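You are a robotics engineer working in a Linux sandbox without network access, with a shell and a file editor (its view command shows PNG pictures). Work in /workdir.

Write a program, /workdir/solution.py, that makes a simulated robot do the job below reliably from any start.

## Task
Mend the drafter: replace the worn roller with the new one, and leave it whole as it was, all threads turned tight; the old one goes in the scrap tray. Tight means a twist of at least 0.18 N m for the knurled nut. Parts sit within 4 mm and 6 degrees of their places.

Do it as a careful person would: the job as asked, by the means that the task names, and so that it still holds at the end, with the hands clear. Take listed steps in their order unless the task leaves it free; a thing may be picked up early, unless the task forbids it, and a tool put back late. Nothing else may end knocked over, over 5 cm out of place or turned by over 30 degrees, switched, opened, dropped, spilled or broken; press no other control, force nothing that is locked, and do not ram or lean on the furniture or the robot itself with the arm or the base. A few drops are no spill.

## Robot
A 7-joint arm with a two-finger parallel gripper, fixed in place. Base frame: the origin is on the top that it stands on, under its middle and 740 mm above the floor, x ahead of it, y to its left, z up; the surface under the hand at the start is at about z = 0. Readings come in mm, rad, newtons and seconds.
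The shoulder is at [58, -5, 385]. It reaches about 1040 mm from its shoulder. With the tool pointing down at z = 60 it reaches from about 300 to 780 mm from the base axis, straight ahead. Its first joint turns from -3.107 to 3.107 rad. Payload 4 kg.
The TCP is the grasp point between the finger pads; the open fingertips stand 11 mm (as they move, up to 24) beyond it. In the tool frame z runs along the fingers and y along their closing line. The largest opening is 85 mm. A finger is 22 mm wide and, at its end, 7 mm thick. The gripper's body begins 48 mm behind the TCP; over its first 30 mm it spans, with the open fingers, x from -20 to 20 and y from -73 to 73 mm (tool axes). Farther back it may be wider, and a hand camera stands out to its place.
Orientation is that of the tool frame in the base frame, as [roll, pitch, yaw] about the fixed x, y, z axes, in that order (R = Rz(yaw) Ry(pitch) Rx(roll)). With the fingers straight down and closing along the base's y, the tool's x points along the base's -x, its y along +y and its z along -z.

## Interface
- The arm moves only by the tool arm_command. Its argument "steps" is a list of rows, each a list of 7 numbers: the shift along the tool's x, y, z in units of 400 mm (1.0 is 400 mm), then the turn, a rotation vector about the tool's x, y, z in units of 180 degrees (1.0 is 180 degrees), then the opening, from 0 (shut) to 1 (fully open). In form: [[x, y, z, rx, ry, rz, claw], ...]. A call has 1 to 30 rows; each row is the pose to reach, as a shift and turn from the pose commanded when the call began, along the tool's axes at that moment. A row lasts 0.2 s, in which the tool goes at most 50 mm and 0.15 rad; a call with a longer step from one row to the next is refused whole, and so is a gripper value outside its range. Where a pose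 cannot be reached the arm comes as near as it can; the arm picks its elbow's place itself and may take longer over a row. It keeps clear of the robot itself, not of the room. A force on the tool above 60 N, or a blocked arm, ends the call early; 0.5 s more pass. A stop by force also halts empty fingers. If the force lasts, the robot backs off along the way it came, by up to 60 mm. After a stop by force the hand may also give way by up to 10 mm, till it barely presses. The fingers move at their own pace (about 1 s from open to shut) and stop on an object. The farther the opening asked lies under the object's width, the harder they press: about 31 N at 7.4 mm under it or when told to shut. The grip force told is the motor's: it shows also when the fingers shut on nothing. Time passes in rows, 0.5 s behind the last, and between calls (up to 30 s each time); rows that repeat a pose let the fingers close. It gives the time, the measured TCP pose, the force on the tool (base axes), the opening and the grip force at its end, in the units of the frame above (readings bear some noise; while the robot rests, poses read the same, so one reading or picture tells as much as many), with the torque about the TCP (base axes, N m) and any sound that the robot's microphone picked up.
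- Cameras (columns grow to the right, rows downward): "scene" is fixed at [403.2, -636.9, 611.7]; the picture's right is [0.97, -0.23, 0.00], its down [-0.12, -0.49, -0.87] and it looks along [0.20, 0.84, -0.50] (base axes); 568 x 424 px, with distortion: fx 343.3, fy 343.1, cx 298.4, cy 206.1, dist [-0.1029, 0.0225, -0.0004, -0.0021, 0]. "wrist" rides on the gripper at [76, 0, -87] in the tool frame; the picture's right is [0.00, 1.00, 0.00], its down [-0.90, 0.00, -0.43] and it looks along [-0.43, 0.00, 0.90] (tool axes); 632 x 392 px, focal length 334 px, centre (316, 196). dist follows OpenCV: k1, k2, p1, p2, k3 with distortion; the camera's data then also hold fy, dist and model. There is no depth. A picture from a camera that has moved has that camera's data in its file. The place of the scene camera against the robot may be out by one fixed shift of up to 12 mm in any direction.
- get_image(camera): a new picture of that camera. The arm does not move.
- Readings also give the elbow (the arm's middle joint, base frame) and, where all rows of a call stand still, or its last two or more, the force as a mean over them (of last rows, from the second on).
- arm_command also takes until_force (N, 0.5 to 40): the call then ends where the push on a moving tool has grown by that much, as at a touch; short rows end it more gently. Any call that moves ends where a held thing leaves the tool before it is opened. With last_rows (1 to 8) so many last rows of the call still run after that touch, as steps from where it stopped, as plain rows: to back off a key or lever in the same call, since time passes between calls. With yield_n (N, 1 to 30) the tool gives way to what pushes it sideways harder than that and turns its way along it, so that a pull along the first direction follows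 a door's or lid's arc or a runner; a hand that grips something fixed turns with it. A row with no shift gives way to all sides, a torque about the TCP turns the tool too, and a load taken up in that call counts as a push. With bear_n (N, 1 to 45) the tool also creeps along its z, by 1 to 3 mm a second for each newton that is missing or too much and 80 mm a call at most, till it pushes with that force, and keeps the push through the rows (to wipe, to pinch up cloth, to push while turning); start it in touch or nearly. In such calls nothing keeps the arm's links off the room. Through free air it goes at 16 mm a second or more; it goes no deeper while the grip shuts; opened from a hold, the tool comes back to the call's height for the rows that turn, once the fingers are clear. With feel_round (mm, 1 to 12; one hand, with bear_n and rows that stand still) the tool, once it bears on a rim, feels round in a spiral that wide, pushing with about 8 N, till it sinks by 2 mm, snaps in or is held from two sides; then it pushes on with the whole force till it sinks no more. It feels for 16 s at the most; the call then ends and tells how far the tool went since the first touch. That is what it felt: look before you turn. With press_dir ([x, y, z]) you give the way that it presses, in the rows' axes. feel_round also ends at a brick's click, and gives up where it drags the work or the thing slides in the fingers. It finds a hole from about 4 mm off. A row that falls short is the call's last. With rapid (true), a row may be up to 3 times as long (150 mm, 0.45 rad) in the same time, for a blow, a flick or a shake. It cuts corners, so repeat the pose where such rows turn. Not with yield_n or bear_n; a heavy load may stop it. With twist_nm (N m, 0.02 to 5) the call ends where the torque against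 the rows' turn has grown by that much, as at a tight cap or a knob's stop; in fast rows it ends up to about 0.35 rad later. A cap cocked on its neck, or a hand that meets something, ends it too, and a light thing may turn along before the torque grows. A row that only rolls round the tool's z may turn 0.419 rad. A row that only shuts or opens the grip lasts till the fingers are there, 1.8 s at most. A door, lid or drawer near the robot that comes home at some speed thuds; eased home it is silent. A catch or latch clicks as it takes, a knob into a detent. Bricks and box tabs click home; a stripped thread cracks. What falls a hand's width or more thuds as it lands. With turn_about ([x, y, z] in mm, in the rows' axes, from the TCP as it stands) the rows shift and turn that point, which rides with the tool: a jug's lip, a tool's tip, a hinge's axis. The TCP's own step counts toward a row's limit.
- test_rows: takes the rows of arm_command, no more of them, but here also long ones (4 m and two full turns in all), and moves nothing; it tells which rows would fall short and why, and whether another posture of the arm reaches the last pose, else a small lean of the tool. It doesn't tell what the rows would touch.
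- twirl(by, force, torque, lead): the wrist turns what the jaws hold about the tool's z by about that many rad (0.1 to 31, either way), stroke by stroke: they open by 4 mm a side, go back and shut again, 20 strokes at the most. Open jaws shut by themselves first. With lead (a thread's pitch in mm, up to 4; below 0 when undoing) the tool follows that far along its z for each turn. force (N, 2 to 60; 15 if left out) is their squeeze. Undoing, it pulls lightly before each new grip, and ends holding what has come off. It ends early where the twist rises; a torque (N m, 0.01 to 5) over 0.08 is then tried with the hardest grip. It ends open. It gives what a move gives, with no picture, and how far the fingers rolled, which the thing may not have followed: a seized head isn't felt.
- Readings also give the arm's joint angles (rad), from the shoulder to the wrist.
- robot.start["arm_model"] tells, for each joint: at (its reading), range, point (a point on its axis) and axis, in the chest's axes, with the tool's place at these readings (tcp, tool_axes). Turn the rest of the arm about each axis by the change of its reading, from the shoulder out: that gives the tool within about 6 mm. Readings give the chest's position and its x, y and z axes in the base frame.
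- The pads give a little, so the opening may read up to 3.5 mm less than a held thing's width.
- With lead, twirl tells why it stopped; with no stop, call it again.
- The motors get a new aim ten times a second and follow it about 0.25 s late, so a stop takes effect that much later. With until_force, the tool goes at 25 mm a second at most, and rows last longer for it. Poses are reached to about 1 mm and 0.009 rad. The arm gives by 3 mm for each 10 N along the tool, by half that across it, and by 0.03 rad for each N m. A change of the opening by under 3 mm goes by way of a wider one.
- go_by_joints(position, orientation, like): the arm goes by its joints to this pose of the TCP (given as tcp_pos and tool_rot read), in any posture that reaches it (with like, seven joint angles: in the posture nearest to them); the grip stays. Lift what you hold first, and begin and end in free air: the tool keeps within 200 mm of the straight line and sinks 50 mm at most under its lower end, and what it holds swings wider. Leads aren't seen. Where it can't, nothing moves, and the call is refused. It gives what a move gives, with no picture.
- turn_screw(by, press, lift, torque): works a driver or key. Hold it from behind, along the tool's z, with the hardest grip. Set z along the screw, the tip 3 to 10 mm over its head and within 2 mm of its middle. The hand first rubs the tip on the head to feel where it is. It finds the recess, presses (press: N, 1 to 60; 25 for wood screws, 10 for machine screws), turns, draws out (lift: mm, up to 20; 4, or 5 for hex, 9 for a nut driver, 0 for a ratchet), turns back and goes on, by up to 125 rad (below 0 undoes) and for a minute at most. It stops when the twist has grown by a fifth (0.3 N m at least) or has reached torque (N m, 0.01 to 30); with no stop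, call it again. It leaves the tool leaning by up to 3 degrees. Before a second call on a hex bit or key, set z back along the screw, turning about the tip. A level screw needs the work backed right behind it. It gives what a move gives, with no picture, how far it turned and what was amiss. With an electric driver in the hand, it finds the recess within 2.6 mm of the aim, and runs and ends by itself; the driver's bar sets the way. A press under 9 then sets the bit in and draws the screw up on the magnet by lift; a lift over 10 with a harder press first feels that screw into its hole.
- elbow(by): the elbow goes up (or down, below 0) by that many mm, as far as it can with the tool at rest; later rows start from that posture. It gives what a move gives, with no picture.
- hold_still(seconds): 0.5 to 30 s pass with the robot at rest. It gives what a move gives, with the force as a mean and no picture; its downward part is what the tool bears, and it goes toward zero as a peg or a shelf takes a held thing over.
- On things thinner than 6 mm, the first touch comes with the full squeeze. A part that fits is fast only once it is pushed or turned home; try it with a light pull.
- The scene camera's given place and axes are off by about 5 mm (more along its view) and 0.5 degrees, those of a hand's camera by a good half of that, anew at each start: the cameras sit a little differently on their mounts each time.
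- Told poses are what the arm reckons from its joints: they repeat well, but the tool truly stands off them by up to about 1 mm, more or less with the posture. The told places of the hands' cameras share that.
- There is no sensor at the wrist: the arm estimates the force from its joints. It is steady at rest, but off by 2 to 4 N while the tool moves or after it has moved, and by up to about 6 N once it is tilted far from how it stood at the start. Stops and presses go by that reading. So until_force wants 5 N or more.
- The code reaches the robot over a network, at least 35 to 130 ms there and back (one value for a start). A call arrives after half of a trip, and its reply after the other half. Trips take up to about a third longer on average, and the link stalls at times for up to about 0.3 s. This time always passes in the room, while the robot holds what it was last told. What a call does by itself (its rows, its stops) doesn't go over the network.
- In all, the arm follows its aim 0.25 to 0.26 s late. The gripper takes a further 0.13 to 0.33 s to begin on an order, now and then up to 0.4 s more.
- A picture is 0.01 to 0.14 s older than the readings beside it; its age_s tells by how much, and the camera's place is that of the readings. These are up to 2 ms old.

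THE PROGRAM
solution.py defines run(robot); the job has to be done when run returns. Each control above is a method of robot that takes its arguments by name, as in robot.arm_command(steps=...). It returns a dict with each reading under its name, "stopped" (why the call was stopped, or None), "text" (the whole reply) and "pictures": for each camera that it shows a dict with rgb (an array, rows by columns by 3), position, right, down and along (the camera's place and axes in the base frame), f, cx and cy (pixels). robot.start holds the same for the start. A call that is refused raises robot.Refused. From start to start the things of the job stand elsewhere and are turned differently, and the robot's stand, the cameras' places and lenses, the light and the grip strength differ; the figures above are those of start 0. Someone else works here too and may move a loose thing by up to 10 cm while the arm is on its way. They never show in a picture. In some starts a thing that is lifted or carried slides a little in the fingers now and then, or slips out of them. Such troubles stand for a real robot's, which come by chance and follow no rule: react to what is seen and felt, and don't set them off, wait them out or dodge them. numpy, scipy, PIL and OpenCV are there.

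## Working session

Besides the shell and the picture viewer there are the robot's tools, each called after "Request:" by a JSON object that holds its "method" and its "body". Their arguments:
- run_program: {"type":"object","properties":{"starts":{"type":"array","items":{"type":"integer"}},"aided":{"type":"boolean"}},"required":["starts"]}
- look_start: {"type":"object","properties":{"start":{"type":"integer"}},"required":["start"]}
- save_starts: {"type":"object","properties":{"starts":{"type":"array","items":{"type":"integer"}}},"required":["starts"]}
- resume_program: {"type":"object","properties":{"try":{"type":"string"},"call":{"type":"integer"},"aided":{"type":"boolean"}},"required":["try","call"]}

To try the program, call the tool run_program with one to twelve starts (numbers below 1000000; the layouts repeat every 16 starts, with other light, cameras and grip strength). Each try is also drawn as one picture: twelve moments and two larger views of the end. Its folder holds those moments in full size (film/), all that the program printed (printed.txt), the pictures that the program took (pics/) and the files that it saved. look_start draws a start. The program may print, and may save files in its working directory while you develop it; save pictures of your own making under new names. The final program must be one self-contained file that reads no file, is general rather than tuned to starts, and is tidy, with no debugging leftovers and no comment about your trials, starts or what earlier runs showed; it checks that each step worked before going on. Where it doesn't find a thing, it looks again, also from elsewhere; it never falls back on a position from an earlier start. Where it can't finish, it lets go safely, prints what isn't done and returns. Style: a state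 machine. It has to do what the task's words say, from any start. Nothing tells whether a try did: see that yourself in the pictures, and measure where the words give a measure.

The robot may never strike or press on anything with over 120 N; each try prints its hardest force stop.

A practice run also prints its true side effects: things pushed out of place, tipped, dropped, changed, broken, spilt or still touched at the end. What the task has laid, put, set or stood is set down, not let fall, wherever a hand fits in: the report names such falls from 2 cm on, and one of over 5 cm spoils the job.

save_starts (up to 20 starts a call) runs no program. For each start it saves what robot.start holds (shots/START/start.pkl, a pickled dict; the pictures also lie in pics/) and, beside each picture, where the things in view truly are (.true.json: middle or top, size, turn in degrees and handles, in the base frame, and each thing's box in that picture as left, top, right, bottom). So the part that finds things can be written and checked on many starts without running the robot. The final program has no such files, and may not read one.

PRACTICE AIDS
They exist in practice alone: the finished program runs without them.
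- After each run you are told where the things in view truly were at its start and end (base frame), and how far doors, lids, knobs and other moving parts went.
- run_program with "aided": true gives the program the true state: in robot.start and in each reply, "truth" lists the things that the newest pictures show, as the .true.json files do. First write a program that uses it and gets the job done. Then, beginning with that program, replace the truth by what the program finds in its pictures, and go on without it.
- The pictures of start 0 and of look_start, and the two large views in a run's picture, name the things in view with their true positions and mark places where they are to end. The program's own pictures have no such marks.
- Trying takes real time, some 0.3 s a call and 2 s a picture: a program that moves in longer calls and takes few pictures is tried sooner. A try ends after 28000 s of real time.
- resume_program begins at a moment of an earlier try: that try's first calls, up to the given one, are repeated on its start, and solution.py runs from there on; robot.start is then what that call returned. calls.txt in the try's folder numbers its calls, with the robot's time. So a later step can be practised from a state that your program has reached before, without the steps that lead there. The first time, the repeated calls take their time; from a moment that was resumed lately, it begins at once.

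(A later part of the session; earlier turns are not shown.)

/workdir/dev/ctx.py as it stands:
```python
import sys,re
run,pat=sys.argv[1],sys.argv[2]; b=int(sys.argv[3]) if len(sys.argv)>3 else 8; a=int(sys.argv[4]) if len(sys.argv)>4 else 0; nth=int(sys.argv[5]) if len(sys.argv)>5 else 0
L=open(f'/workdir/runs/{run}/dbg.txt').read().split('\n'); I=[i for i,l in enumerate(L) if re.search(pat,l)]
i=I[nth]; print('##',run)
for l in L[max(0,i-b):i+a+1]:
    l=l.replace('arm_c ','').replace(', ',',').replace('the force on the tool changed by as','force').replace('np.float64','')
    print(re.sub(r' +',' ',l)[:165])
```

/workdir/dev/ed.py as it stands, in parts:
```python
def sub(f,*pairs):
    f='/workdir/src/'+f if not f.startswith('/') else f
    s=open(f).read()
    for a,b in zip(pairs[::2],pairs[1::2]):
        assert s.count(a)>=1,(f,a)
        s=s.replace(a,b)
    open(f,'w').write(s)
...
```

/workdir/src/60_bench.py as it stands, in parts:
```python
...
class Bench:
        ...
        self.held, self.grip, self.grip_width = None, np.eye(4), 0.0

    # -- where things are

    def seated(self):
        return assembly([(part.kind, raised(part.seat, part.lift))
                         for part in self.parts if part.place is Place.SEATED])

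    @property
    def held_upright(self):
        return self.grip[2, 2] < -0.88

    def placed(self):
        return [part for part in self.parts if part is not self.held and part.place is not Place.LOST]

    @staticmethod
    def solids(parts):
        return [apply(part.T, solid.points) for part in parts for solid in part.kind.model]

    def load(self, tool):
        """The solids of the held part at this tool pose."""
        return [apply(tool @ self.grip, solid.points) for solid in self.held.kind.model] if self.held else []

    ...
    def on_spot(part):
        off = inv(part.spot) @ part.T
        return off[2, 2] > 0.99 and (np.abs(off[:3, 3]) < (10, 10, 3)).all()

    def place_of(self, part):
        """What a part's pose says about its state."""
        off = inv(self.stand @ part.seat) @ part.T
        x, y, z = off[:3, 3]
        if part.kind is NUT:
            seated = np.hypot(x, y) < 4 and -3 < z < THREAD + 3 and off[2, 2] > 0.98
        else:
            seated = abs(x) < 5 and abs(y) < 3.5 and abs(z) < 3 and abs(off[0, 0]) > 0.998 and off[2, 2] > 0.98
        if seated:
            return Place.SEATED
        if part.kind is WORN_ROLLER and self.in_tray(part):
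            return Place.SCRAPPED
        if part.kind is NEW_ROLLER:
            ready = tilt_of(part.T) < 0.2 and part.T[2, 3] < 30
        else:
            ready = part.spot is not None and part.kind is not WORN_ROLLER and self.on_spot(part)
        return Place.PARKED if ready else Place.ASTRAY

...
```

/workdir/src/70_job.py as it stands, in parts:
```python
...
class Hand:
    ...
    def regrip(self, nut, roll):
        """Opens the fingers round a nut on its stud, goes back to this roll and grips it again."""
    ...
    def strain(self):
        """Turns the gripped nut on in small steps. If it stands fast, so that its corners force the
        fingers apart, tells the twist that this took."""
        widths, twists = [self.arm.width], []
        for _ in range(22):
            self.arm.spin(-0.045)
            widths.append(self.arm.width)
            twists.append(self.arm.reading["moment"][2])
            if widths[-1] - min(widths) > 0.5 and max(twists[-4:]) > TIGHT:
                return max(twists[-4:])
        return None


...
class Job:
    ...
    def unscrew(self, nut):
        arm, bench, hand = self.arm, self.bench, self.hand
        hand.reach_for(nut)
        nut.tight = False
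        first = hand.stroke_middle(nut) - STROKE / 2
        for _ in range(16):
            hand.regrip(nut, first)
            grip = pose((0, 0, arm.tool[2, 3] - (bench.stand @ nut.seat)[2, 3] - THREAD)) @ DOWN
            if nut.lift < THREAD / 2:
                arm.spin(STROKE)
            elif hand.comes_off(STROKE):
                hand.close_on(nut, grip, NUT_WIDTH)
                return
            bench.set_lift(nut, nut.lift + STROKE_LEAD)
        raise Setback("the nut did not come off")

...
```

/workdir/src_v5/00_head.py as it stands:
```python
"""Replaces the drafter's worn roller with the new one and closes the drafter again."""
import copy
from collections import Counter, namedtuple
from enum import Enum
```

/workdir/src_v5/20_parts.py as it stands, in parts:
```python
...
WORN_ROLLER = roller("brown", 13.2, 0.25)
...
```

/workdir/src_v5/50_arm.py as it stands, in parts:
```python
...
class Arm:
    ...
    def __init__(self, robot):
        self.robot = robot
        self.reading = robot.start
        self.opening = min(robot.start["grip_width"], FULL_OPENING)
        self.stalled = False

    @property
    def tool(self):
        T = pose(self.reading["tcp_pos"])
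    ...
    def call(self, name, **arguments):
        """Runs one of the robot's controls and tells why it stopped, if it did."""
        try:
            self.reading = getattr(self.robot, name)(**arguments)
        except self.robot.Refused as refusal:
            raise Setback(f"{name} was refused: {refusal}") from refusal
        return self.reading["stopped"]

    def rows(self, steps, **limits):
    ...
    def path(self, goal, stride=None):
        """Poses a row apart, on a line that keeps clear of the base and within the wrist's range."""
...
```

```bash
cd /workdir && python3 - <<'E'
import sys; sys.path.insert(0,'dev')
from ed import *
sub('00_head.py','Counter, namedtuple','Counter, deque, namedtuple')
sub('50_arm.py',
'''        self.stalled = False

    @property
    def tool(self):''',
'''        self.idle_twists = deque([0.0], maxlen=9)
        self.stalled = False

    @property
    def tool(self):''',
'''    @property
    def roll(self):''',
'''    @property
    def twist(self):
        """The torque about the vertical, less what the arm has lately read with its fingers open."""
        return self.reading["moment"][2] - np.mean(self.idle_twists)

    @property
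    def roll(self):''',
'''        return self.reading["stopped"]
''',
'''        if self.opening:
            self.idle_twists.append(self.reading["moment"][2])
        return self.reading["stopped"]
''')
sub('70_job.py','twists.append(self.arm.reading["moment"][2])','twists.append(self.arm.twist)',
'''        for _ in range(16):
            hand.regrip(nut, first)
            resists''','''        for _ in range(20):
            hand.regrip(nut, first)
            resists''')
sub('60_bench.py','''            ready = part.spot is not None and part.kind is not WORN_ROLLER and self.on_spot(part)
''','''            ready = part.kind is not WORN_ROLLER and part.spot is not None and self.on_spot(part)
''')
E
grep -n "fingers rolled\|'moment'" dev/tail.py | head -2; python3 dev/build.py
```

```text
36:                _w(s.n, name[:5], 't%.0f' % o['t'], 'n%d' % len(k.get('steps', [])), 'uf' * ('until_force' in k), o['tcp_pos'], 'roll %.2f tilt %.3f' % (roll_of(T), tilt_of(T)), 'F', o['wrist_force'], 'M', o['moment'][2], 'w', o['grip_width'], o['grip_force'],
37:                   o.get('fingers rolled', ''), (o['stopped'] or '')[:60], o.get('heard', ''))
1791 lines
```

Request:
{"method": "run_program", "body": {"starts": [112,113,114,115,118,127,136,151,168,183,198,215]}}

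```text
start 112: the program ran to its end; ended at 883 s after 498 calls; force stops 0; side effects: none; picture: runs/023_start112/film.png
truly, at the start (base frame, mm): drafter stand middle [533.0, 159.0, 49.0], turned 48.0 degrees; roller middle [499.0, 122.0, 62.0], turned 48.0 degrees; roller middle [149.0, 231.0, 14.0], turned -13.0 degrees; roller middle [566.0, 196.0, 62.0], turned 48.0 degrees; weighting arm middle [533.0, 159.0, 80.0], turned 48.0 degrees; knurled nut middle [470.0, 89.0, 98.0], turned 48.0 degrees; knurled nut middle [596.0, 229.0, 98.0], turned 48.0 degrees; worn roller middle [533.0, 159.0, 62.0], turned 48.0 degrees; draft scrap top [766.0, 129.0, 4.0], turned -8.0 degrees; spare roller board middle [282.0, 145.0, 17.0], turned 9.0 degrees
truly, at the end (base frame, mm): drafter stand middle [533.0, 159.0, 49.0], turned 48.0 degrees; roller middle [499.0, 121.0, 62.0], turned 48.0 degrees; roller middle [532.0, 158.0, 62.0], turned -132.0 degrees; roller middle [566.0, 196.0, 62.0], turned 48.0 degrees; weighting arm middle [534.0, 159.0, 80.0], turned 48.0 degrees; knurled nut middle [470.0, 89.0, 98.0], turned -161.0 degrees; knurled nut middle [596.0, 228.0, 98.0], turned -60.0 degrees; worn roller middle [750.0, 131.0, 18.0], turned 172.0 degrees; draft scrap top [766.0, 129.0, 4.0], turned -8.0 degrees; spare roller board middle [282.0, 145.0, 17.0], turned 9.0 degrees; drafter leaflet middle [527.0, 444.0, 133.0], turned -2.0 degrees
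Setback (start the thread of the far nut): the nut sits 5 mm off its height in the fingers
The near nut bore a twist of 0.48 N m.
The far nut bore a twist of 0.47 N m.
Done: the new roller is in, both nuts are tight and the worn roller is in the tray.

start 113: the program ran to its end; ended at 998 s after 577 calls; force stops 0; side effects: none; picture: runs/023_start113/film.png
truly, at the start (base frame, mm): drafter stand middle [464.0, -47.0, 49.0], turned -27.0 degrees; roller middle [420.0, -24.0, 62.0], turned -27.0 degrees; roller middle [171.0, -248.0, 14.0], turned -119.0 degrees; roller middle [509.0, -70.0, 62.0], turned -27.0 degrees; weighting arm middle [464.0, -47.0, 80.0], turned -27.0 degrees; knurled nut middle [381.0, -4.0, 98.0], turned -27.0 degrees; knurled nut middle [548.0, -91.0, 98.0], turned -27.0 degrees; worn roller middle [464.0, -47.0, 62.0], turned -27.0 degrees; draft scrap top [731.0, -68.0, 4.0], turned -5.0 degrees; scrap tray middle [731.0, -68.0, 16.0], turned -5.0 degrees
truly, at the end (base frame, mm): drafter stand middle [464.0, -47.0, 49.0], turned -27.0 degrees; roller middle [420.0, -25.0, 62.0], turned -27.0 degrees; roller middle [465.0, -47.0, 62.0], turned -28.0 degrees; roller middle [509.0, -70.0, 62.0], turned -27.0 degrees; weighting arm middle [465.0, -48.0, 80.0], turned -27.0 degrees; knurled nut middle [381.0, -4.0, 98.0], turned 143.0 degrees; knurled nut middle [548.0, -91.0, 98.0], turned -147.0 degrees; worn roller middle [746.0, -74.0, 18.0], turned -6.0 degrees; draft scrap top [732.0, -68.0, 4.0], turned -5.0 degrees; drafter leaflet middle [475.0, 243.0, 133.0], turned 5.0 degrees; spare roller board middle [212.0, -67.0, 17.0], turned -6.0 degrees
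Setback (fit the new roller): a move ended early: stopped in row 10: the held thing left the tool; the commanded pose is now the measured one
The new roller is lying ready on the bench.
Setback (start the thread of the near nut): a move ended early: stopped in row 11: the held thing left the tool; the commanded pose is now the measured one
The near nut is lying or held awkwardly.
The near nut bore a twist of 0.39 N m.
The far nut bore a twist of 0.33 N m.
Done: the new roller is in, both nuts are tight and the worn roller is in the tray.

start 114: the program ran to its end; ended at 882 s after 485 calls; force stops 0; side effects: none; picture: runs/023_start114/film.png
truly, at the start (base frame, mm): drafter stand middle [348.0, 465.0, 49.0], turned -18.0 degrees; roller middle [300.0, 481.0, 62.0], turned -18.0 degrees; roller middle [129.0, 428.0, 14.0], turned -144.0 degrees; roller middle [395.0, 450.0, 62.0], turned -18.0 degrees; weighting arm middle [348.0, 465.0, 80.0], turned -18.0 degrees; knurled nut middle [258.0, 494.0, 98.0], turned -18.0 degrees; knurled nut middle [437.0, 437.0, 98.0], turned -18.0 degrees; worn roller middle [348.0, 465.0, 62.0], turned -18.0 degrees; draft scrap top [446.0, 692.0, 4.0], turned 47.0 degrees; spare roller board middle [86.0, 322.0, 17.0], turned 38.0 degrees; scrap tray middle [446.0, 692.0, 16.0], turned 47.0 degrees
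truly, at the end (base frame, mm): drafter stand middle [347.0, 465.0, 49.0], turned -18.0 degrees; roller middle [300.0, 480.0, 62.0], turned -18.0 degrees; roller middle [348.0, 466.0, 62.0], turned 162.0 degrees; roller middle [395.0, 450.0, 62.0], turned -18.0 degrees; weighting arm middle [348.0, 465.0, 80.0], turned -17.0 degrees; knurled nut middle [258.0, 494.0, 98.0], turned -162.0 degrees; knurled nut middle [437.0, 437.0, 98.0], turned 75.0 degrees; worn roller middle [434.0, 679.0, 18.0], turned 47.0 degrees; draft scrap top [446.0, 692.0, 4.0], turned 47.0 degrees
The near nut bore a twist of 0.65 N m.
The far nut bore a twist of 0.72 N m.
Done: the new roller is in, both nuts are tight and the worn roller is in the tray.

start 115: the program ran to its end; ended at 971 s after 545 calls; force stops 0; side effects: none; picture: runs/023_start115/film.png
truly, at the start (base frame, mm): drafter stand middle [492.0, 235.0, 49.0], turned 33.0 degrees; roller middle [450.0, 208.0, 62.0], turned 33.0 degrees; roller middle [359.0, 368.0, 14.0], turned 44.0 degrees; roller middle [534.0, 262.0, 62.0], turned 33.0 degrees; weighting arm middle [492.0, 235.0, 80.0], turned 33.0 degrees; knurled nut middle [413.0, 184.0, 98.0], turned 33.0 degrees; knurled nut middle [571.0, 286.0, 98.0], turned 33.0 degrees; worn roller middle [492.0, 235.0, 62.0], turned 33.0 degrees; draft scrap top [544.0, 515.0, 4.0], turned 61.0 degrees; drafter leaflet middle [165.0, 489.0, 133.0], turned 50.0 degrees; scrap tray middle [544.0, 515.0, 16.0], turned 61.0 degrees
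truly, at the end (base frame, mm): drafter stand middle [492.0, 235.0, 49.0], turned 33.0 degrees; roller middle [450.0, 208.0, 62.0], turned 33.0 degrees; roller middle [492.0, 235.0, 62.0], turned 33.0 degrees; roller middle [534.0, 262.0, 62.0], turned 33.0 degrees; weighting arm middle [492.0, 235.0, 80.0], turned 33.0 degrees; knurled nut middle [413.0, 184.0, 98.0], turned 175.0 degrees; knurled nut middle [571.0, 286.0, 98.0], turned -111.0 degrees; worn roller middle [542.0, 516.0, 18.0], turned 61.0 degrees; draft scrap top [545.0, 516.0, 4.0], turned 61.0 degrees
Setback (fit the weighting arm): the weighting arm is not where it should be
The weighting arm is lying or held awkwardly.
The near nut bore a twist of 0.48 N m.
The far nut bore a twist of 0.45 N m.
Done: the new roller is in, both nuts are tight and the worn roller is in the tray.

start 118: the program ran to its end; ended at 899 s after 524 calls; force stops 0; side effects: none; picture: runs/023_start118/film.png
truly, at the start (base frame, mm): drafter stand middle [567.0, 143.0, 49.0], turned -20.0 degrees; roller middle [520.0, 160.0, 62.0], turned -20.0 degrees; roller middle [415.0, 54.0, 14.0], turned -15.0 degrees; roller middle [614.0, 126.0, 62.0], turned -20.0 degrees; weighting arm middle [567.0, 143.0, 80.0], turned -20.0 degrees; knurled nut middle [479.0, 175.0, 98.0], turned -20.0 degrees; knurled nut middle [656.0, 111.0, 98.0], turned -20.0 degrees; worn roller middle [567.0, 143.0, 62.0], turned -20.0 degrees; draft scrap top [804.0, 127.0, 4.0], turned -6.0 degrees; drafter leaflet middle [552.0, 409.0, 133.0], turned 2.0 degrees; spare roller board middle [307.0, 152.0, 17.0], turned -19.0 degrees
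truly, at the end (base frame, mm): drafter stand middle [567.0, 143.0, 49.0], turned -20.0 degrees; roller middle [520.0, 160.0, 62.0], turned -20.0 degrees; roller middle [568.0, 143.0, 62.0], turned -20.0 degrees; roller middle [615.0, 126.0, 62.0], turned -20.0 degrees; weighting arm middle [568.0, 144.0, 80.0], turned -20.0 degrees; knurled nut middle [479.0, 175.0, 98.0], turned 134.0 degrees; knurled nut middle [656.0, 111.0, 98.0], turned 53.0 degrees; worn roller middle [787.0, 132.0, 18.0], turned -5.0 degrees; draft scrap top [804.0, 128.0, 4.0], turned -6.0 degrees; drafter leaflet middle [552.0, 409.0, 133.0], turned 2.0 degrees; spare roller board middle [307.0, 152.0, 17.0], turned -19.0 degrees
The near nut bore a twist of 0.60 N m.
The far nut bore a twist of 0.56 N m.
Done: the new roller is in, both nuts are tight and the worn roller is in the tray.

start 127: the program ran to its end; ended at 909 s after 512 calls; force stops 0; side effects: none; picture: runs/023_start127/film.png
truly, at the start (base frame, mm): drafter stand middle [598.0, 129.0, 49.0], turned -19.0 degrees; roller middle [551.0, 145.0, 62.0], turned -19.0 degrees; roller middle [327.0, 230.0, 20.0], turned 82.0 degrees; roller middle [645.0, 113.0, 62.0], turned -19.0 degrees; weighting arm middle [598.0, 129.0, 80.0], turned -19.0 degrees; knurled nut middle [509.0, 160.0, 98.0], turned -19.0 degrees; knurled nut middle [687.0, 99.0, 98.0], turned -19.0 degrees; worn roller middle [598.0, 129.0, 62.0], turned -19.0 degrees; draft scrap top [841.0, 147.0, 4.0], turned 9.0 degrees; drafter leaflet middle [562.0, 428.0, 133.0], turned -3.0 degrees; spare roller board middle [325.0, 144.0, 17.0], turned -24.0 degrees
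truly, at the end (base frame, mm): drafter stand middle [598.0, 129.0, 49.0], turned -19.0 degrees; roller middle [551.0, 145.0, 62.0], turned -19.0 degrees; roller middle [598.0, 130.0, 62.0], turned -19.0 degrees; roller middle [645.0, 113.0, 62.0], turned -19.0 degrees; weighting arm middle [598.0, 129.0, 80.0], turned -19.0 degrees; knurled nut middle [509.0, 160.0, 98.0], turned 132.0 degrees; knurled nut middle [687.0, 98.0, 98.0], turned -138.0 degrees; worn roller middle [824.0, 145.0, 18.0], turned 9.0 degrees; draft scrap top [842.0, 147.0, 4.0], turned 9.0 degrees; drafter leaflet middle [562.0, 428.0, 133.0], turned -3.0 degrees; spare roller board middle [325.0, 144.0, 17.0], turned -24.0 degrees
Setback (fit the new roller): something is in the way of the fingers at the new roller
Setback (fit the new roller): something is in the way of the fingers at the new roller
The near nut bore a twist of 0.64 N m.
The far nut bore a twist of 0.63 N m.
Done: the new roller is in, both nuts are tight and the worn roller is in the tray.

start 136: the program ran to its end; ended at 953 s after 547 calls; force stops 0; side effects: none; picture: runs/023_start136/film.png
truly, at the start (base frame, mm): drafter stand middle [315.0, 399.0, 49.0], turned 34.0 degrees; roller middle [273.0, 371.0, 62.0], turned 34.0 degrees; roller middle [108.0, 434.0, 18.0], turned 140.0 degrees; roller middle [356.0, 427.0, 62.0], turned 34.0 degrees; weighting arm middle [315.0, 399.0, 80.0], turned 34.0 degrees; knurled nut middle [237.0, 346.0, 98.0], turned 34.0 degrees; knurled nut middle [393.0, 451.0, 98.0], turned 34.0 degrees; worn roller middle [315.0, 399.0, 62.0], turned 34.0 degrees; draft scrap top [486.0, 631.0, 4.0], turned -134.0 degrees; spare roller board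 middle [88.0, 326.0, 17.0], turned 56.0 degrees
truly, at the end (base frame, mm): drafter stand middle [315.0, 399.0, 49.0], turned 34.0 degrees; roller middle [273.0, 371.0, 62.0], turned 34.0 degrees; roller middle [314.0, 399.0, 62.0], turned -146.0 degrees; roller middle [356.0, 427.0, 62.0], turned 34.0 degrees; weighting arm middle [315.0, 400.0, 80.0], turned 34.0 degrees; knurled nut middle [237.0, 346.0, 98.0], turned -158.0 degrees; knurled nut middle [393.0, 451.0, 98.0], turned -113.0 degrees; worn roller middle [477.0, 618.0, 18.0], turned 46.0 degrees; draft scrap top [487.0, 632.0, 4.0], turned -134.0 degrees; spare roller board middle [88.0, 326.0, 17.0], turned 56.0 degrees
Setback (fit the weighting arm): the weighting arm is not where it should be
The weighting arm is lying or held awkwardly.
The near nut bore a twist of 0.46 N m.
The far nut bore a twist of 0.65 N m.
Done: the new roller is in, both nuts are tight and the worn roller is in the tray.

start 151: the program ran to its end; ended at 884 s after 493 calls; force stops 0; side effects: none; picture: runs/023_start151/film.png
truly, at the start (base frame, mm): drafter stand middle [480.0, 148.0, 49.0], turned 27.0 degrees; roller middle [435.0, 125.0, 62.0], turned 27.0 degrees; roller middle [310.0, 187.0, 14.0], turned 180.0 degrees; roller middle [525.0, 170.0, 62.0], turned 27.0 degrees; weighting arm middle [480.0, 148.0, 80.0], turned 27.0 degrees; knurled nut middle [396.0, 105.0, 98.0], turned 27.0 degrees; knurled nut middle [564.0, 190.0, 98.0], turned 27.0 degrees; worn roller middle [480.0, 148.0, 62.0], turned 27.0 degrees; draft scrap top [749.0, 143.0, 4.0], turned 24.0 degrees; drafter leaflet middle [490.0, 412.0, 133.0], turned -2.0 degrees; scrap tray middle [749.0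, 143.0, 16.0], turned 24.0 degrees
truly, at the end (base frame, mm): drafter stand middle [480.0, 148.0, 49.0], turned 27.0 degrees; roller middle [435.0, 125.0, 62.0], turned 27.0 degrees; roller middle [479.0, 148.0, 62.0], turned -153.0 degrees; roller middle [525.0, 170.0, 62.0], turned 27.0 degrees; weighting arm middle [480.0, 148.0, 80.0], turned 27.0 degrees; knurled nut middle [396.0, 105.0, 98.0], turned 132.0 degrees; knurled nut middle [564.0, 190.0, 98.0], turned -86.0 degrees; worn roller middle [734.0, 138.0, 18.0], turned -156.0 degrees; draft scrap top [749.0, 143.0, 4.0], turned 24.0 degrees; drafter leaflet middle [490.0, 412.0, 133.0], turned -2.0 degrees
Setback (fit the new roller): the new roller is not where it should be
The new roller is lying ready on the bench.
The near nut bore a twist of 0.56 N m.
The far nut bore a twist of 0.42 N m.
Done: the new roller is in, both nuts are tight and the worn roller is in the tray.

start 168: the program ran to its end; ended at 891 s after 487 calls; force stops 0; side effects: none; picture: runs/023_start168/film.png
truly, at the start (base frame, mm): drafter stand middle [315.0, 399.0, 49.0], turned 34.0 degrees; roller middle [273.0, 371.0, 62.0], turned 34.0 degrees; roller middle [108.0, 434.0, 18.0], turned 140.0 degrees; roller middle [356.0, 427.0, 62.0], turned 34.0 degrees; weighting arm middle [315.0, 399.0, 80.0], turned 34.0 degrees; knurled nut middle [237.0, 346.0, 98.0], turned 34.0 degrees; knurled nut middle [393.0, 451.0, 98.0], turned 34.0 degrees; worn roller middle [315.0, 399.0, 62.0], turned 34.0 degrees; draft scrap top [486.0, 631.0, 4.0], turned -134.0 degrees; spare roller board middle [88.0, 326.0, 17.0], turned 56.0 degrees; drafter leaflet middle [93.0, 724.0, 133.0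], turned 54.0 degrees
truly, at the end (base frame, mm): drafter stand middle [315.0, 399.0, 49.0], turned 34.0 degrees; roller middle [274.0, 371.0, 62.0], turned 34.0 degrees; roller middle [315.0, 399.0, 62.0], turned -146.0 degrees; roller middle [356.0, 427.0, 62.0], turned 34.0 degrees; weighting arm middle [315.0, 399.0, 80.0], turned 34.0 degrees; knurled nut middle [237.0, 346.0, 98.0], turned -153.0 degrees; knurled nut middle [393.0, 451.0, 98.0], turned -116.0 degrees; worn roller middle [477.0, 616.0, 18.0], turned 46.0 degrees; draft scrap top [487.0, 632.0, 4.0], turned -134.0 degrees; spare roller board middle [88.0, 326.0, 17.0], turned 56.0 degrees
Setback (survey the bench): a move ended early: stopped in row 1: the arm was blocked (arm near the robot's body); the commanded pose is now the measured one
Setback (survey the bench): a move ended early: stopped in row 3: the arm was blocked (arm near the robot's body); the commanded pose is now the measured one
The near nut bore a twist of 0.59 N m.
The far nut bore a twist of 0.61 N m.
Done: the new roller is in, both nuts are tight and the worn roller is in the tray.

start 183: the program ran to its end; ended at 895 s after 514 calls; force stops 0; side effects: none; picture: runs/023_start183/film.png
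truly, at the start (base frame, mm): drafter stand middle [480.0, 148.0, 49.0], turned 27.0 degrees; roller middle [435.0, 125.0, 62.0], turned 27.0 degrees; roller middle [310.0, 187.0, 14.0], turned 180.0 degrees; roller middle [525.0, 170.0, 62.0], turned 27.0 degrees; weighting arm middle [480.0, 148.0, 80.0], turned 27.0 degrees; knurled nut middle [396.0, 105.0, 98.0], turned 27.0 degrees; knurled nut middle [564.0, 190.0, 98.0], turned 27.0 degrees; worn roller middle [480.0, 148.0, 62.0], turned 27.0 degrees; draft scrap top [749.0, 143.0, 4.0], turned 24.0 degrees
truly, at the end (base frame, mm): drafter stand middle [480.0, 148.0, 49.0], turned 27.0 degrees; roller middle [435.0, 125.0, 62.0], turned 27.0 degrees; roller middle [480.0, 147.0, 62.0], turned 27.0 degrees; roller middle [524.0, 170.0, 62.0], turned 27.0 degrees; weighting arm middle [480.0, 148.0, 80.0], turned 27.0 degrees; knurled nut middle [396.0, 105.0, 98.0], turned 134.0 degrees; knurled nut middle [563.0, 190.0, 98.0], turned -87.0 degrees; worn roller middle [750.0, 143.0, 18.0], turned 24.0 degrees; draft scrap top [750.0, 143.0, 4.0], turned 24.0 degrees; drafter leaflet middle [490.0, 412.0, 133.0], turned -2.0 degrees
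The near nut bore a twist of 0.59 N m.
The far nut bore a twist of 0.52 N m.
Done: the new roller is in, both nuts are tight and the worn roller is in the tray.

start 198: the program ran to its end; ended at 933 s after 527 calls; force stops 0; side effects: none; picture: runs/023_start198/film.png
truly, at the start (base frame, mm): drafter stand middle [567.0, 143.0, 49.0], turned -20.0 degrees; roller middle [520.0, 160.0, 62.0], turned -20.0 degrees; roller middle [415.0, 54.0, 14.0], turned -15.0 degrees; roller middle [614.0, 126.0, 62.0], turned -20.0 degrees; weighting arm middle [567.0, 143.0, 80.0], turned -20.0 degrees; knurled nut middle [479.0, 175.0, 98.0], turned -20.0 degrees; knurled nut middle [656.0, 111.0, 98.0], turned -20.0 degrees; worn roller middle [567.0, 143.0, 62.0], turned -20.0 degrees; draft scrap top [804.0, 127.0, 4.0], turned -6.0 degrees; spare roller board middle [307.0, 152.0, 17.0], turned -19.0 degrees; scrap tray middle [804.0, 127.0, 16.0], turned -6.0 degrees
truly, at the end (base frame, mm): drafter stand middle [567.0, 143.0, 49.0], turned -20.0 degrees; roller middle [520.0, 160.0, 62.0], turned -20.0 degrees; roller middle [568.0, 144.0, 62.0], turned -20.0 degrees; roller middle [614.0, 126.0, 62.0], turned -20.0 degrees; weighting arm middle [568.0, 143.0, 80.0], turned -20.0 degrees; knurled nut middle [479.0, 175.0, 98.0], turned 153.0 degrees; knurled nut middle [656.0, 111.0, 98.0], turned 55.0 degrees; worn roller middle [789.0, 126.0, 18.0], turned -6.0 degrees; draft scrap top [804.0, 127.0, 4.0], turned -6.0 degrees; drafter leaflet middle [552.0, 409.0, 133.0], turned 2.0 degrees; spare roller board middle [307.0, 152.0, 17.0], turned -19.0 degrees
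The near nut bore a twist of 0.50 N m.
The far nut bore a twist of 0.30 N m.
Done: the new roller is in, both nuts are tight and the worn roller is in the tray.

start 215: the program ran to its end; ended at 1071 s after 594 calls; force stops 0; side effects: none; picture: runs/023_start215/film.png
truly, at the start (base frame, mm): drafter stand middle [480.0, 148.0, 49.0], turned 27.0 degrees; roller middle [435.0, 125.0, 62.0], turned 27.0 degrees; roller middle [310.0, 187.0, 14.0], turned 180.0 degrees; roller middle [525.0, 170.0, 62.0], turned 27.0 degrees; weighting arm middle [480.0, 148.0, 80.0], turned 27.0 degrees; knurled nut middle [396.0, 105.0, 98.0], turned 27.0 degrees; knurled nut middle [564.0, 190.0, 98.0], turned 27.0 degrees; worn roller middle [480.0, 148.0, 62.0], turned 27.0 degrees; draft scrap top [749.0, 143.0, 4.0], turned 24.0 degrees; drafter leaflet middle [490.0, 412.0, 133.0], turned -2.0 degrees; spare roller board middle [181.0, 184.0, 17.0], turned -3.0 degrees
truly, at the end (base frame, mm): drafter stand middle [480.0, 147.0, 49.0], turned 27.0 degrees; roller middle [435.0, 125.0, 62.0], turned 27.0 degrees; roller middle [479.0, 148.0, 62.0], turned -153.0 degrees; roller middle [525.0, 170.0, 62.0], turned 27.0 degrees; weighting arm middle [481.0, 147.0, 80.0], turned 27.0 degrees; knurled nut middle [396.0, 105.0, 98.0], turned 134.0 degrees; knurled nut middle [564.0, 190.0, 98.0], turned -84.0 degrees; worn roller middle [748.0, 144.0, 18.0], turned 24.0 degrees; draft scrap top [749.0, 143.0, 4.0], turned 24.0 degrees; drafter leaflet middle [490.0, 412.0, 133.0], turned -2.0 degrees
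The weighting arm is lying ready on the bench.
Setback (fit the weighting arm): the weighting arm is not where it should be
The weighting arm is lying or held awkwardly.
Setback (set aside the weighting arm): the part slipped out of the fingers
The weighting arm is lying or held awkwardly.
The weighting arm is lying ready on the bench.
The near nut bore a twist of 0.48 N m.
The far nut bore a twist of 0.45 N m.
Done: the new roller is in, both nuts are tight and the worn roller is in the tray.
```

```bash
cd /workdir; python3 dev/ctx.py 023_start168 "===== SURVEY" 0 50 | cut -c1-170; head -30 runs/023_start168/calls.txt | cut -c1-200; cat dev/joints.py
```

```text
## 023_start168
===== SURVEY None call 0
1 t1 n4 [1.0,459.7,295.6] roll 1.44 tilt 0.000 F [0.1,0.1,0.0] M -0.01 w 85.1 0.1 stopped in row 1: the arm was blocked (arm near the robot's 
PRINT Setback (survey the bench): a move ended early: stopped in row 1: the arm was blocked (arm near the robot's body); the commanded pose is now the measured one
2 t2 n3 [1.0,459.7,295.6] roll 1.44 tilt 0.000 F [0.0,0.3,0.1] M 0.04 w 85.1 0.0 
===== SURVEY None call 2
3 t3 n4 [0.9,460.3,322.9] roll 1.44 tilt 0.009 F [1.3,0.6,0.1] M -0.05 w 85.1 0.2 stopped in row 3: the arm was blocked (arm near the robot's 
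PRINT Setback (survey the bench): a move ended early: stopped in row 3: the arm was blocked (arm near the robot's body); the commanded pose is now the measured one
4 t4 n3 [1.1,459.8,320.7] roll 1.44 tilt 0.005 F [1.0,1.9,0.0] M -0.05 w 85.1 0.1 
===== SURVEY None call 4
5 t5 n3 [1.2,459.0,390.6] roll 1.44 tilt 0.004 F [1.5,0.1,-0.7] M 0.05 w 85.1 0.0 
6 pic scene 
 matches ['0.66@312,388']
7 go_by t10 n0 [279.5,337.2,390.3] roll 1.57 tilt 0.005 F [-0.3,0.0,0.5] M -0.13 w 85.1 0.0 
8 t11 n2 [279.0,337.8,389.3] roll 1.57 tilt 0.006 F [-0.5,-0.3,0.6] M -0.06 w 85.1 0.0 
9 pic wrist 
 matches ['0.68@317,399']
 fit 1 v ['dark','gold','red','teal'] q0.74 (316.7 397.4 -1.3 | -0.0 0.0 33.8) d (-1.2 -1.2 -1.3 | -0.0 0.0 -1.2) 
10 t12 n2 [284.5,347.3,390.6] roll 1.57 tilt 0.004 F [0.6,-1.0,0.3] M -0.03 w 85.1 0.0 
11 pic wrist 
12 t16 n12 [284.2,347.0,390.3] roll -0.00 tilt 0.004 F [0.5,-0.4,1.0] M -0.04 w 85.1 0.0 
13 pic wrist 
14 t19 n12 [283.9,347.3,389.8] roll -1.57 tilt 0.007 F [0.9,0.2,-0.1] M 0.0 w 85.1 0.1 
15 pic wrist 
 fit 3 v ['dark','gold','red','teal'] q0.75 (316.1 397.2 -0.3 | -0.0 0.0 33.8) d (-0.6 0.2 -0.3 | -0.0 0.0 -0.0) (-0.5 1.4 -1.7 | 0.2 -0.0 0.0)
16 t21 n7 [237.4,344.2,144.8] roll -1.57 tilt 0.003 F [1.9,-0.3,1.5] M 0.05 w 85.1 0.1 
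17 pic wrist 
18 t26 n20 [238.1,344.9,145.4] roll 1.28 tilt 0.005 F [0.0,0.4,0.7] M -0.09 w 85.1 0.1 
19 t27 n3 [237.7,345.4,145.1] roll 1.57 tilt 0.004 F [-0.1,-0.3,-0.4] M -0.03 w 85.1 0.0 
20 pic wrist 
 fit 5 v ['brown','dark','gold','red','teal'] q0.88 (316.2 397.2 -0.3 | 0.0 -0.1 33.5) d (0.0 -0.1 -0.1 | 0.0 -0.1 -0.3) (-0.4 -0.1 -1.3 | -0.0 -0.1 0.2)
 matches ['0.80@490,631','0.53@469,655','0.52@508,655','0.51@514,613','0.50@499,586']
 fit 3 v ['red'] q0.80 (487.9 626.0 -0.3 | 0.0 0.0 -44.3) d (2.2 -5.2 -0.3 | 0.0 0.0 2.3) 
 fit 3 v ['red'] q0.39 (463.2 649.6 0.3 | 0.0 -0.0 -44.4) d (-0.0 -8.2 0.3 | 0.0 -0.0 2.1) 
 fit 3 v ['red'] q0.29 (508.6 647.8 -0.4 | 0.0 -0.0 -43.9) d (4.8 -5.7 -0.4 | 0.0 -0.0 -7.4) 
 fit 3 v ['red'] q0.43 (500.1 613.7 0.3 | 0.0 0.0 -44.3) d (-10.1 -9.9 0.3 | 0.0 0.0 2.2) 
 fit 3 v ['red'] q0.27 (490.5 571.3 -0.5 | 0.0 0.0 46.0) d (-16.6 -4.8 -0.5 | 0.0 0.0 2.5) 
 matches ['0.92@109,433','0.47@58,376','0.46@52,427','0.46@160,490','0.46@109,379']
 fit 3 v ['teal'] q0.96 (109.1 433.6 16.5 | 0.1 4.7 50.0) d (0.3 0.4 -0.4 | 0.1 4.7 1.5) 
 fit 3 v ['teal'] q0.47 (58.2 375.8 18.6 | 0.0 -0.5 47.9) d (-0.2 -0.3 1.7 | 0.0 -0.5 -0.6) 
 fit 3 v ['teal'] q0.16 (49.5 429.2 18.2 | 0.0 -0.6 -36.7) d (-3.3 0.1 1.3 | 0.0 -0.6 -0.1) 
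 fit 3 v ['teal'] q0.44 (159.7 491.1 14.1 | 0.0 -0.9 47.5) d (0.4 0.9 -2.8 | 0.0 -0.9 -1.0) 
 fit 3 v ['teal'] q0.14 (111.0 376.4 16.3 | 0.0 -0.7 -42.5) d (3.2 -0.9 -0.6 | 0.0 -0.7 -1.0) 
 parking weighting arm (262.2 571.2 10.0 | 0.0 0.0 10.0)
 parking near nut (262.2 211.2 8.0 | 0.0 0.0 0.0)
 parking far nut (514.2 451.2 8.0 | 0.0 0.0 0.0)
===== UNSCREW near nut call 20
 grasp (237.6 345.2 117.0 | 0.1 -0.0 -26.5) rel (0.0 0.0 19.5 | 0.0 -0.0 0.0) hits 0
21 t31 n2 [237.8,345.6,159.9] roll 1.57 tilt 0.003 F [1.2,0.4,0.4] M -0.04 w 43.5 0.1 
22 t32 n2 [237.6,345.5,159.8] roll 1.58 tilt 0.006 F [0.2,-0.2,0.8] M -0.02 w 43.5 0.1 
23 pic wrist 
 fit 1 v ['brown','dark','gold','red','teal'] q0.86 (316.2 397.3 -0.2 | 0.0 -0.1 33.5) d (0.1 0.1 0.2 | 0.0 -0.0 0.0) 
1 0.7 s arm_command
2 1.9 s arm_command
3 3.0 s arm_command
4 4.2 s arm_command
5 5.4 s arm_command
6 5.5 s get_image
7 9.5 s go_by_joints
8 10.6 s arm_command
9 10.7 s get_image
10 12.5 s arm_command
11 12.6 s get_image
12 15.7 s arm_command
13 15.8 s get_image
14 18.9 s arm_command
15 19.0 s get_image
16 21.2 s arm_command
17 21.4 s get_image
18 26.1 s arm_command
19 27.3 s arm_command
20 27.4 s get_image
21 31.4 s arm_command
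22 32.4 s arm_command
23 32.5 s get_image
24 33.6 s arm_command
25 33.7 s get_image
26 35.3 s arm_command
27 38.7 s arm_command
28 42.0 s arm_command
29 43.0 s arm_command
30 45.0 s arm_command
from lib import *
run=sys.argv[1]; a,b=int(sys.argv[2]),int(sys.argv[3])
for e in load(run+'/'):
    if a<=e['n']<=b: T=tool(e['state']); print(e['n'],T[:3,3].round(),'roll %.2f tilt %.2f'%(roll_of(T),tilt_of(T)),e['state']['joint angles'],e['state']['elbow'])
```

```bash
cd /workdir && python3 dev/ctx.py 023_start215 "===== PARK weighting" 0 45 | grep -v "^ fit" | cut -c1-150;  python3 dev/ctx.py 023_start112 "nut sits" 26 1 | cut -c1-150
```

```text
## 023_start215
===== PARK weighting arm call 167
 grasp (504.7 158.2 102.8 | 0.1 -0.1 -153.1) rel (-28.0 0.0 22.0 | 0.0 -0.0 0.0) hits 0
168 t335 n9 [504.3,158.3,159.1] roll 0.13 tilt 0.008 F [0.6,0.0,-0.6] M -0.02 w 40.5 0.1 
169 pic wrist 
 agree red 0.91
 sight weighting arm (479.6 145.8 80.9 | -0.1 0.1 26.9) lift 0.0
170 t336 n2 [504.7,158.6,138.8] roll 0.13 tilt 0.006 F [0.4,0.7,-0.3] M -0.11 w 40.5 0.0 
171 pic wrist 
 agree red 0.92
 sight weighting arm (479.8 145.9 81.0 | -0.1 0.1 26.9) lift 0.0
172 t337 n4 uf [504.9,158.4,132.6] roll 0.13 tilt 0.003 F [-0.4,0.2,0.3] M -0.07 w 40.5 0.0 
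173 t341 n13 uf [505.1,158.8,103.2] roll 0.13 tilt 0.011 F [-1.4,0.1,0.6] M -0.04 w 40.5 0.0 
174 t342 n3 [505.0,159.3,103.5] roll 0.13 tilt 0.009 F [-2.0,1.7,1.4] M -0.07 w 26.0 33.9 
175 t345 n10 uf [504.5,158.7,124.4] roll 0.13 tilt 0.011 F [-0.1,-0.5,-2.4] M -0.06 w 26.0 33.5 
176 t348 n10 [553.3,7.2,79.4] roll 0.34 tilt 0.564 F [-0.2,-1.0,-1.1] M -0.04 w 26.0 33.9 
177 pic wrist 
 grip (-28.9 2.0 23.2 | 0.0 -0.4 -0.0)
178 t353 n20 uf [551.8,7.6,35.0] roll 0.33 tilt 0.563 F [0.5,-0.6,0.9] M -0.11 w 26.0 34.0 stopped in row 20: force much 
179 t354 n5 uf [551.8,7.5,35.0] roll 0.33 tilt 0.564 F [-0.5,-0.8,1.4] M -0.15 w 26.0 34.2 stopped in row 3: force much a 
 lower gap 0.023529884677914836 off (0.6 0.4 0.3 | -0.3 -0.3 0.1)
180 t356 n3 [551.7,7.5,35.0] roll 0.34 tilt 0.557 F [-0.5,0.1,-0.1] M -0.16 w 40.5 0.0 
181 t357 n2 [557.2,-6.8,60.6] roll 0.36 tilt 0.559 F [0.2,-0.4,-0.1] M -0.08 w 40.5 0.2 
182 t359 n4 [557.0,-6.7,160.6] roll 0.36 tilt 0.559 F [-0.2,-0.3,-0.2] M -0.1 w 40.5 0.1 
===== FIND weighting arm call 182
183 t360 n5 [556.6,-5.9,329.6] roll 0.36 tilt 0.000 F [-1.2,0.4,1.1] M -0.06 w 85.1 0.0 
184 t363 n10 [462.0,7.3,389.8] roll 1.57 tilt 0.002 F [-0.4,0.2,0.6] M -0.01 w 85.1 0.0 
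185 pic wrist 
186 t366 n12 [461.7,7.0,389.9] roll 0.00 tilt 0.004 F [-0.4,-0.3,0.9] M -0.02 w 85.1 0.0 
187 pic wrist 
188 t370 n12 [461.0,7.5,390.1] roll -1.58 tilt 0.004 F [-0.1,-1.3,0.3] M 0.06 w 85.1 0.1 
189 pic wrist 
 matches ['0.92@517,13','0.75@547,25','0.73@487,1','0.62@577,34','0.60@457,-8']
190 t372 n7 [517.7,13.3,159.6] roll -1.57 tilt 0.004 F [-1.1,0.3,0.8] M -0.04 w 84.7 0.2 
191 pic wrist 
192 t375 n12 [517.7,13.5,160.4] roll 0.01 tilt 0.006 F [-0.8,-0.8,1.0] M 0.0 w 85.1 0.0 
193 pic wrist 
194 t378 n12 [517.8,13.3,159.9] roll 1.57 tilt 0.004 F [-1.0,-0.8,0.9] M 0.05 w 84.7 0.0 
195 pic wrist 
## 023_start112
 sight far nut (395.9 236.9 8.2 | -0.1 0.1 -60.0) lift 6.0
279 t505 n4 uf [396.2,236.7,57.3] roll -1.13 tilt 0.005 F [1.3,-0.7,-1.4] M -0.06 w 43.1 0.1 
280 t508 n13 uf [395.6,237.0,28.4] roll -1.14 tilt 0.005 F [1.5,-0.3,-0.8] M 0.07 w 43.1 0.0 
281 t510 n3 [396.0,236.9,28.6] roll -1.14 tilt 0.000 F [0.9,-0.9,-0.6] M 0.18 w 28.9 43.4 
282 t512 n6 uf [395.8,237.4,38.0] roll -1.14 tilt 0.000 F [0.7,-0.5,-2.4] M -0.13 w 28.9 42.5 
283 t516 n19 [595.3,227.0,145.3] roll 1.22 tilt 0.008 F [0.6,-1.5,-2.6] M -0.02 w 28.9 42.9 
284 pic wrist 
 fit 1 v ['gold'] q0.59 (594.7 231.1 125.1 | 0.2 0.4 -87.0) d (-3.6 -0.5 -0.0 | -0.0 0.0 0.0) 
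 fit 1 v ['gold'] q0.59 (594.7 228.8 122.1 | 0.2 0.4 -87.0) d (-1.2 -0.5 -0.0 | 0.0 -0.0 -0.0) 
 fit 1 v ['gold'] q0.51 (595.0 226.3 119.1 | 0.2 0.4 -87.0) d (1.3 -0.4 0.0 | -0.0 -0.0 0.0) 
 fit 1 v ['gold'] q0.42 (595.5 223.9 116.1 | 0.2 0.4 -87.0) d (3.7 0.0 0.0 | -0.0 -0.0 0.0) 
 grip (4.0 -0.5 20.2 | 0.0 0.0 -0.0)
 fit 1 v ['dark','gold','red','teal'] q0.55 (532.3 158.4 -1.8 | -0.0 -0.1 48.0) d (-0.6 -0.4 0.1 | 0.0 0.0 0.1) 
285 t518 n2 [596.0,224.6,137.0] roll 1.24 tilt 0.005 F [0.9,-0.8,-2.0] M 0.09 w 28.9 42.7 
286 pic wrist 
 fit 1 v ['gold'] q0.62 (595.3 228.5 116.8 | -0.1 -0.3 -86.2) d (-0.1 0.1 -0.0 | -0.0 0.0 0.0) 
 fit 1 v ['gold'] q0.58 (595.4 226.1 113.8 | -0.1 -0.3 -86.2) d (2.4 -0.0 0.0 | 0.0 -0.0 -0.0) 
 fit 1 v ['gold'] q0.49 (595.7 223.5 110.8 | -0.1 -0.3 -86.2) d (5.0 0.1 0.0 | -0.0 -0.0 0.0) 
 fit 1 v ['gold'] q0.38 (596.2 221.2 107.8 | -0.1 -0.3 -86.2) d (7.3 0.5 0.0 | -0.0 -0.0 -0.0) 
 grip (4.1 -0.4 20.2 | 0.0 0.0 -0.0)
 fit 1 v ['dark','gold','red','teal'] q0.53 (532.2 158.4 -1.7 | -0.0 -0.1 48.1) d (-0.0 0.1 0.1 | -0.0 0.0 0.1) 
287 t519 n2 [595.2,224.0,131.9] roll 1.23 tilt 0.003 F [2.1,-0.5,-3.2] M 0.04 w 28.9 43.1 
288 t520 n2 [595.9,225.0,128.2] roll 1.24 tilt 0.003 F [1.1,-0.4,2.1] M 0.05 w 28.9 42.7 
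289 t521 n10 uf [595.7,225.0,128.2] roll 1.24 tilt 0.003 F [1.4,0.1,0.7] M 0.03 w 28.9 42.7 stopped in row 3: force much a 
290 t522 n10 uf [595.7,224.9,128.2] roll 1.24 tilt 0.003 F [1.7,0.2,-0.3] M 0.14 w 28.9 42.8 stopped in row 3: force much a 
 lower gap 11.62925445090363 off (-0.7 0.2 11.6 | 0.0 0.2 0.3)
PRINT Setback (start the thread of the far nut): the nut sits 5 mm off its height in the fingers
291 t523 n3 [595.8,225.1,128.2] roll 1.24 tilt 0.003 F [1.5,0.2,-0.2] M 0.2 w 28.9 42.7 
```

```bash
cd /workdir && cat dev/t_rest2.py | head -40; grep -n parking runs/023_start215/dbg.txt; python3 dev/joints.py 023_start168 0 12 2>&1 | tail -5; (cd dev; python3 joints.py 023_start168 0 12); ls runs/023_start168/film
```

```text
from t_rest import *
for run in ['018_start%d'%s for s in (13,57,58,59,60,61,62,63,68,8)]:
    j=job(run,6); b,h=j.bench,j.hand; p=j.bar; t0=time.time()
    p.T=level((*p.spot[:2,3],13),yaw_of(p.spot))@rolled(90); p.place=Place.ASTRAY; out=[]
    tw,hold=h.choose_grasp(p); T=p.T@tw@hold.tool; h.tried.clear()
    out.append('pick t%.2f b%.2f h%d c%d'%(tilt_of(T),(lambda T:-against_forearm(T)[2])(T),b.hits(T,hold.width+14,p),hold.cost))
    b.held,b.grip,b.grip_width=p,inv(hold.tool),hold.width
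    p.spot,(T,place)=h.choose_rest(p); G=h.tool_for(T)
    out.append('put t%.2f b%.2f h%d @%.0f,%.0f %s'%(tilt_of(G),(lambda T:-against_forearm(T)[2])(G),b.hits(G,hold.width+14),*T[:2,3],place.name))
    print(run,' | '.join(out),'%.1fs'%(time.time()-t0))
35:    parking weighting arm (521.5 8.4 10.0 | 0.0 0.0 20.0)
36:    parking near nut (353.5 8.4 8.0 | 0.0 0.0 0.0)
37:    parking far nut (593.5 -39.6 8.0 | 0.0 0.0 0.0)
6 [  1. 459. 391.] roll 1.44 tilt 0.00 [1.499, 0.401, -0.297, 1.422, 0.119, 1.333, 1.34] [77.1, 161.9, 773.1]
9 [279. 338. 389.] roll 1.57 tilt 0.01 [0.92, 0.253, -0.096, 1.62, 0.028, 1.274, 1.546] [128.1, 79.9, 792.2]
11 [284. 347. 391.] roll 1.57 tilt 0.00 [0.922, 0.271, -0.098, 1.593, 0.03, 1.274, 1.541] [131.9, 85.9, 790.3]
6 [  1. 459. 391.] roll 1.44 tilt 0.00 [1.499, 0.401, -0.297, 1.422, 0.119, 1.333, 1.34] [77.1, 161.9, 773.1]
9 [279. 338. 389.] roll 1.57 tilt 0.01 [0.92, 0.253, -0.096, 1.62, 0.028, 1.274, 1.546] [128.1, 79.9, 792.2]
11 [284. 347. 391.] roll 1.57 tilt 0.00 [0.922, 0.271, -0.098, 1.593, 0.03, 1.274, 1.541] [131.9, 85.9, 790.3]
00_0s.png
01_27s.png
02_61s.png
03_97s.png
04_141s.png
05_202s.png
06_319s.png
07_439s.png
08_574s.png
09_675s.png
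10_790s.png
11_891s.png
```

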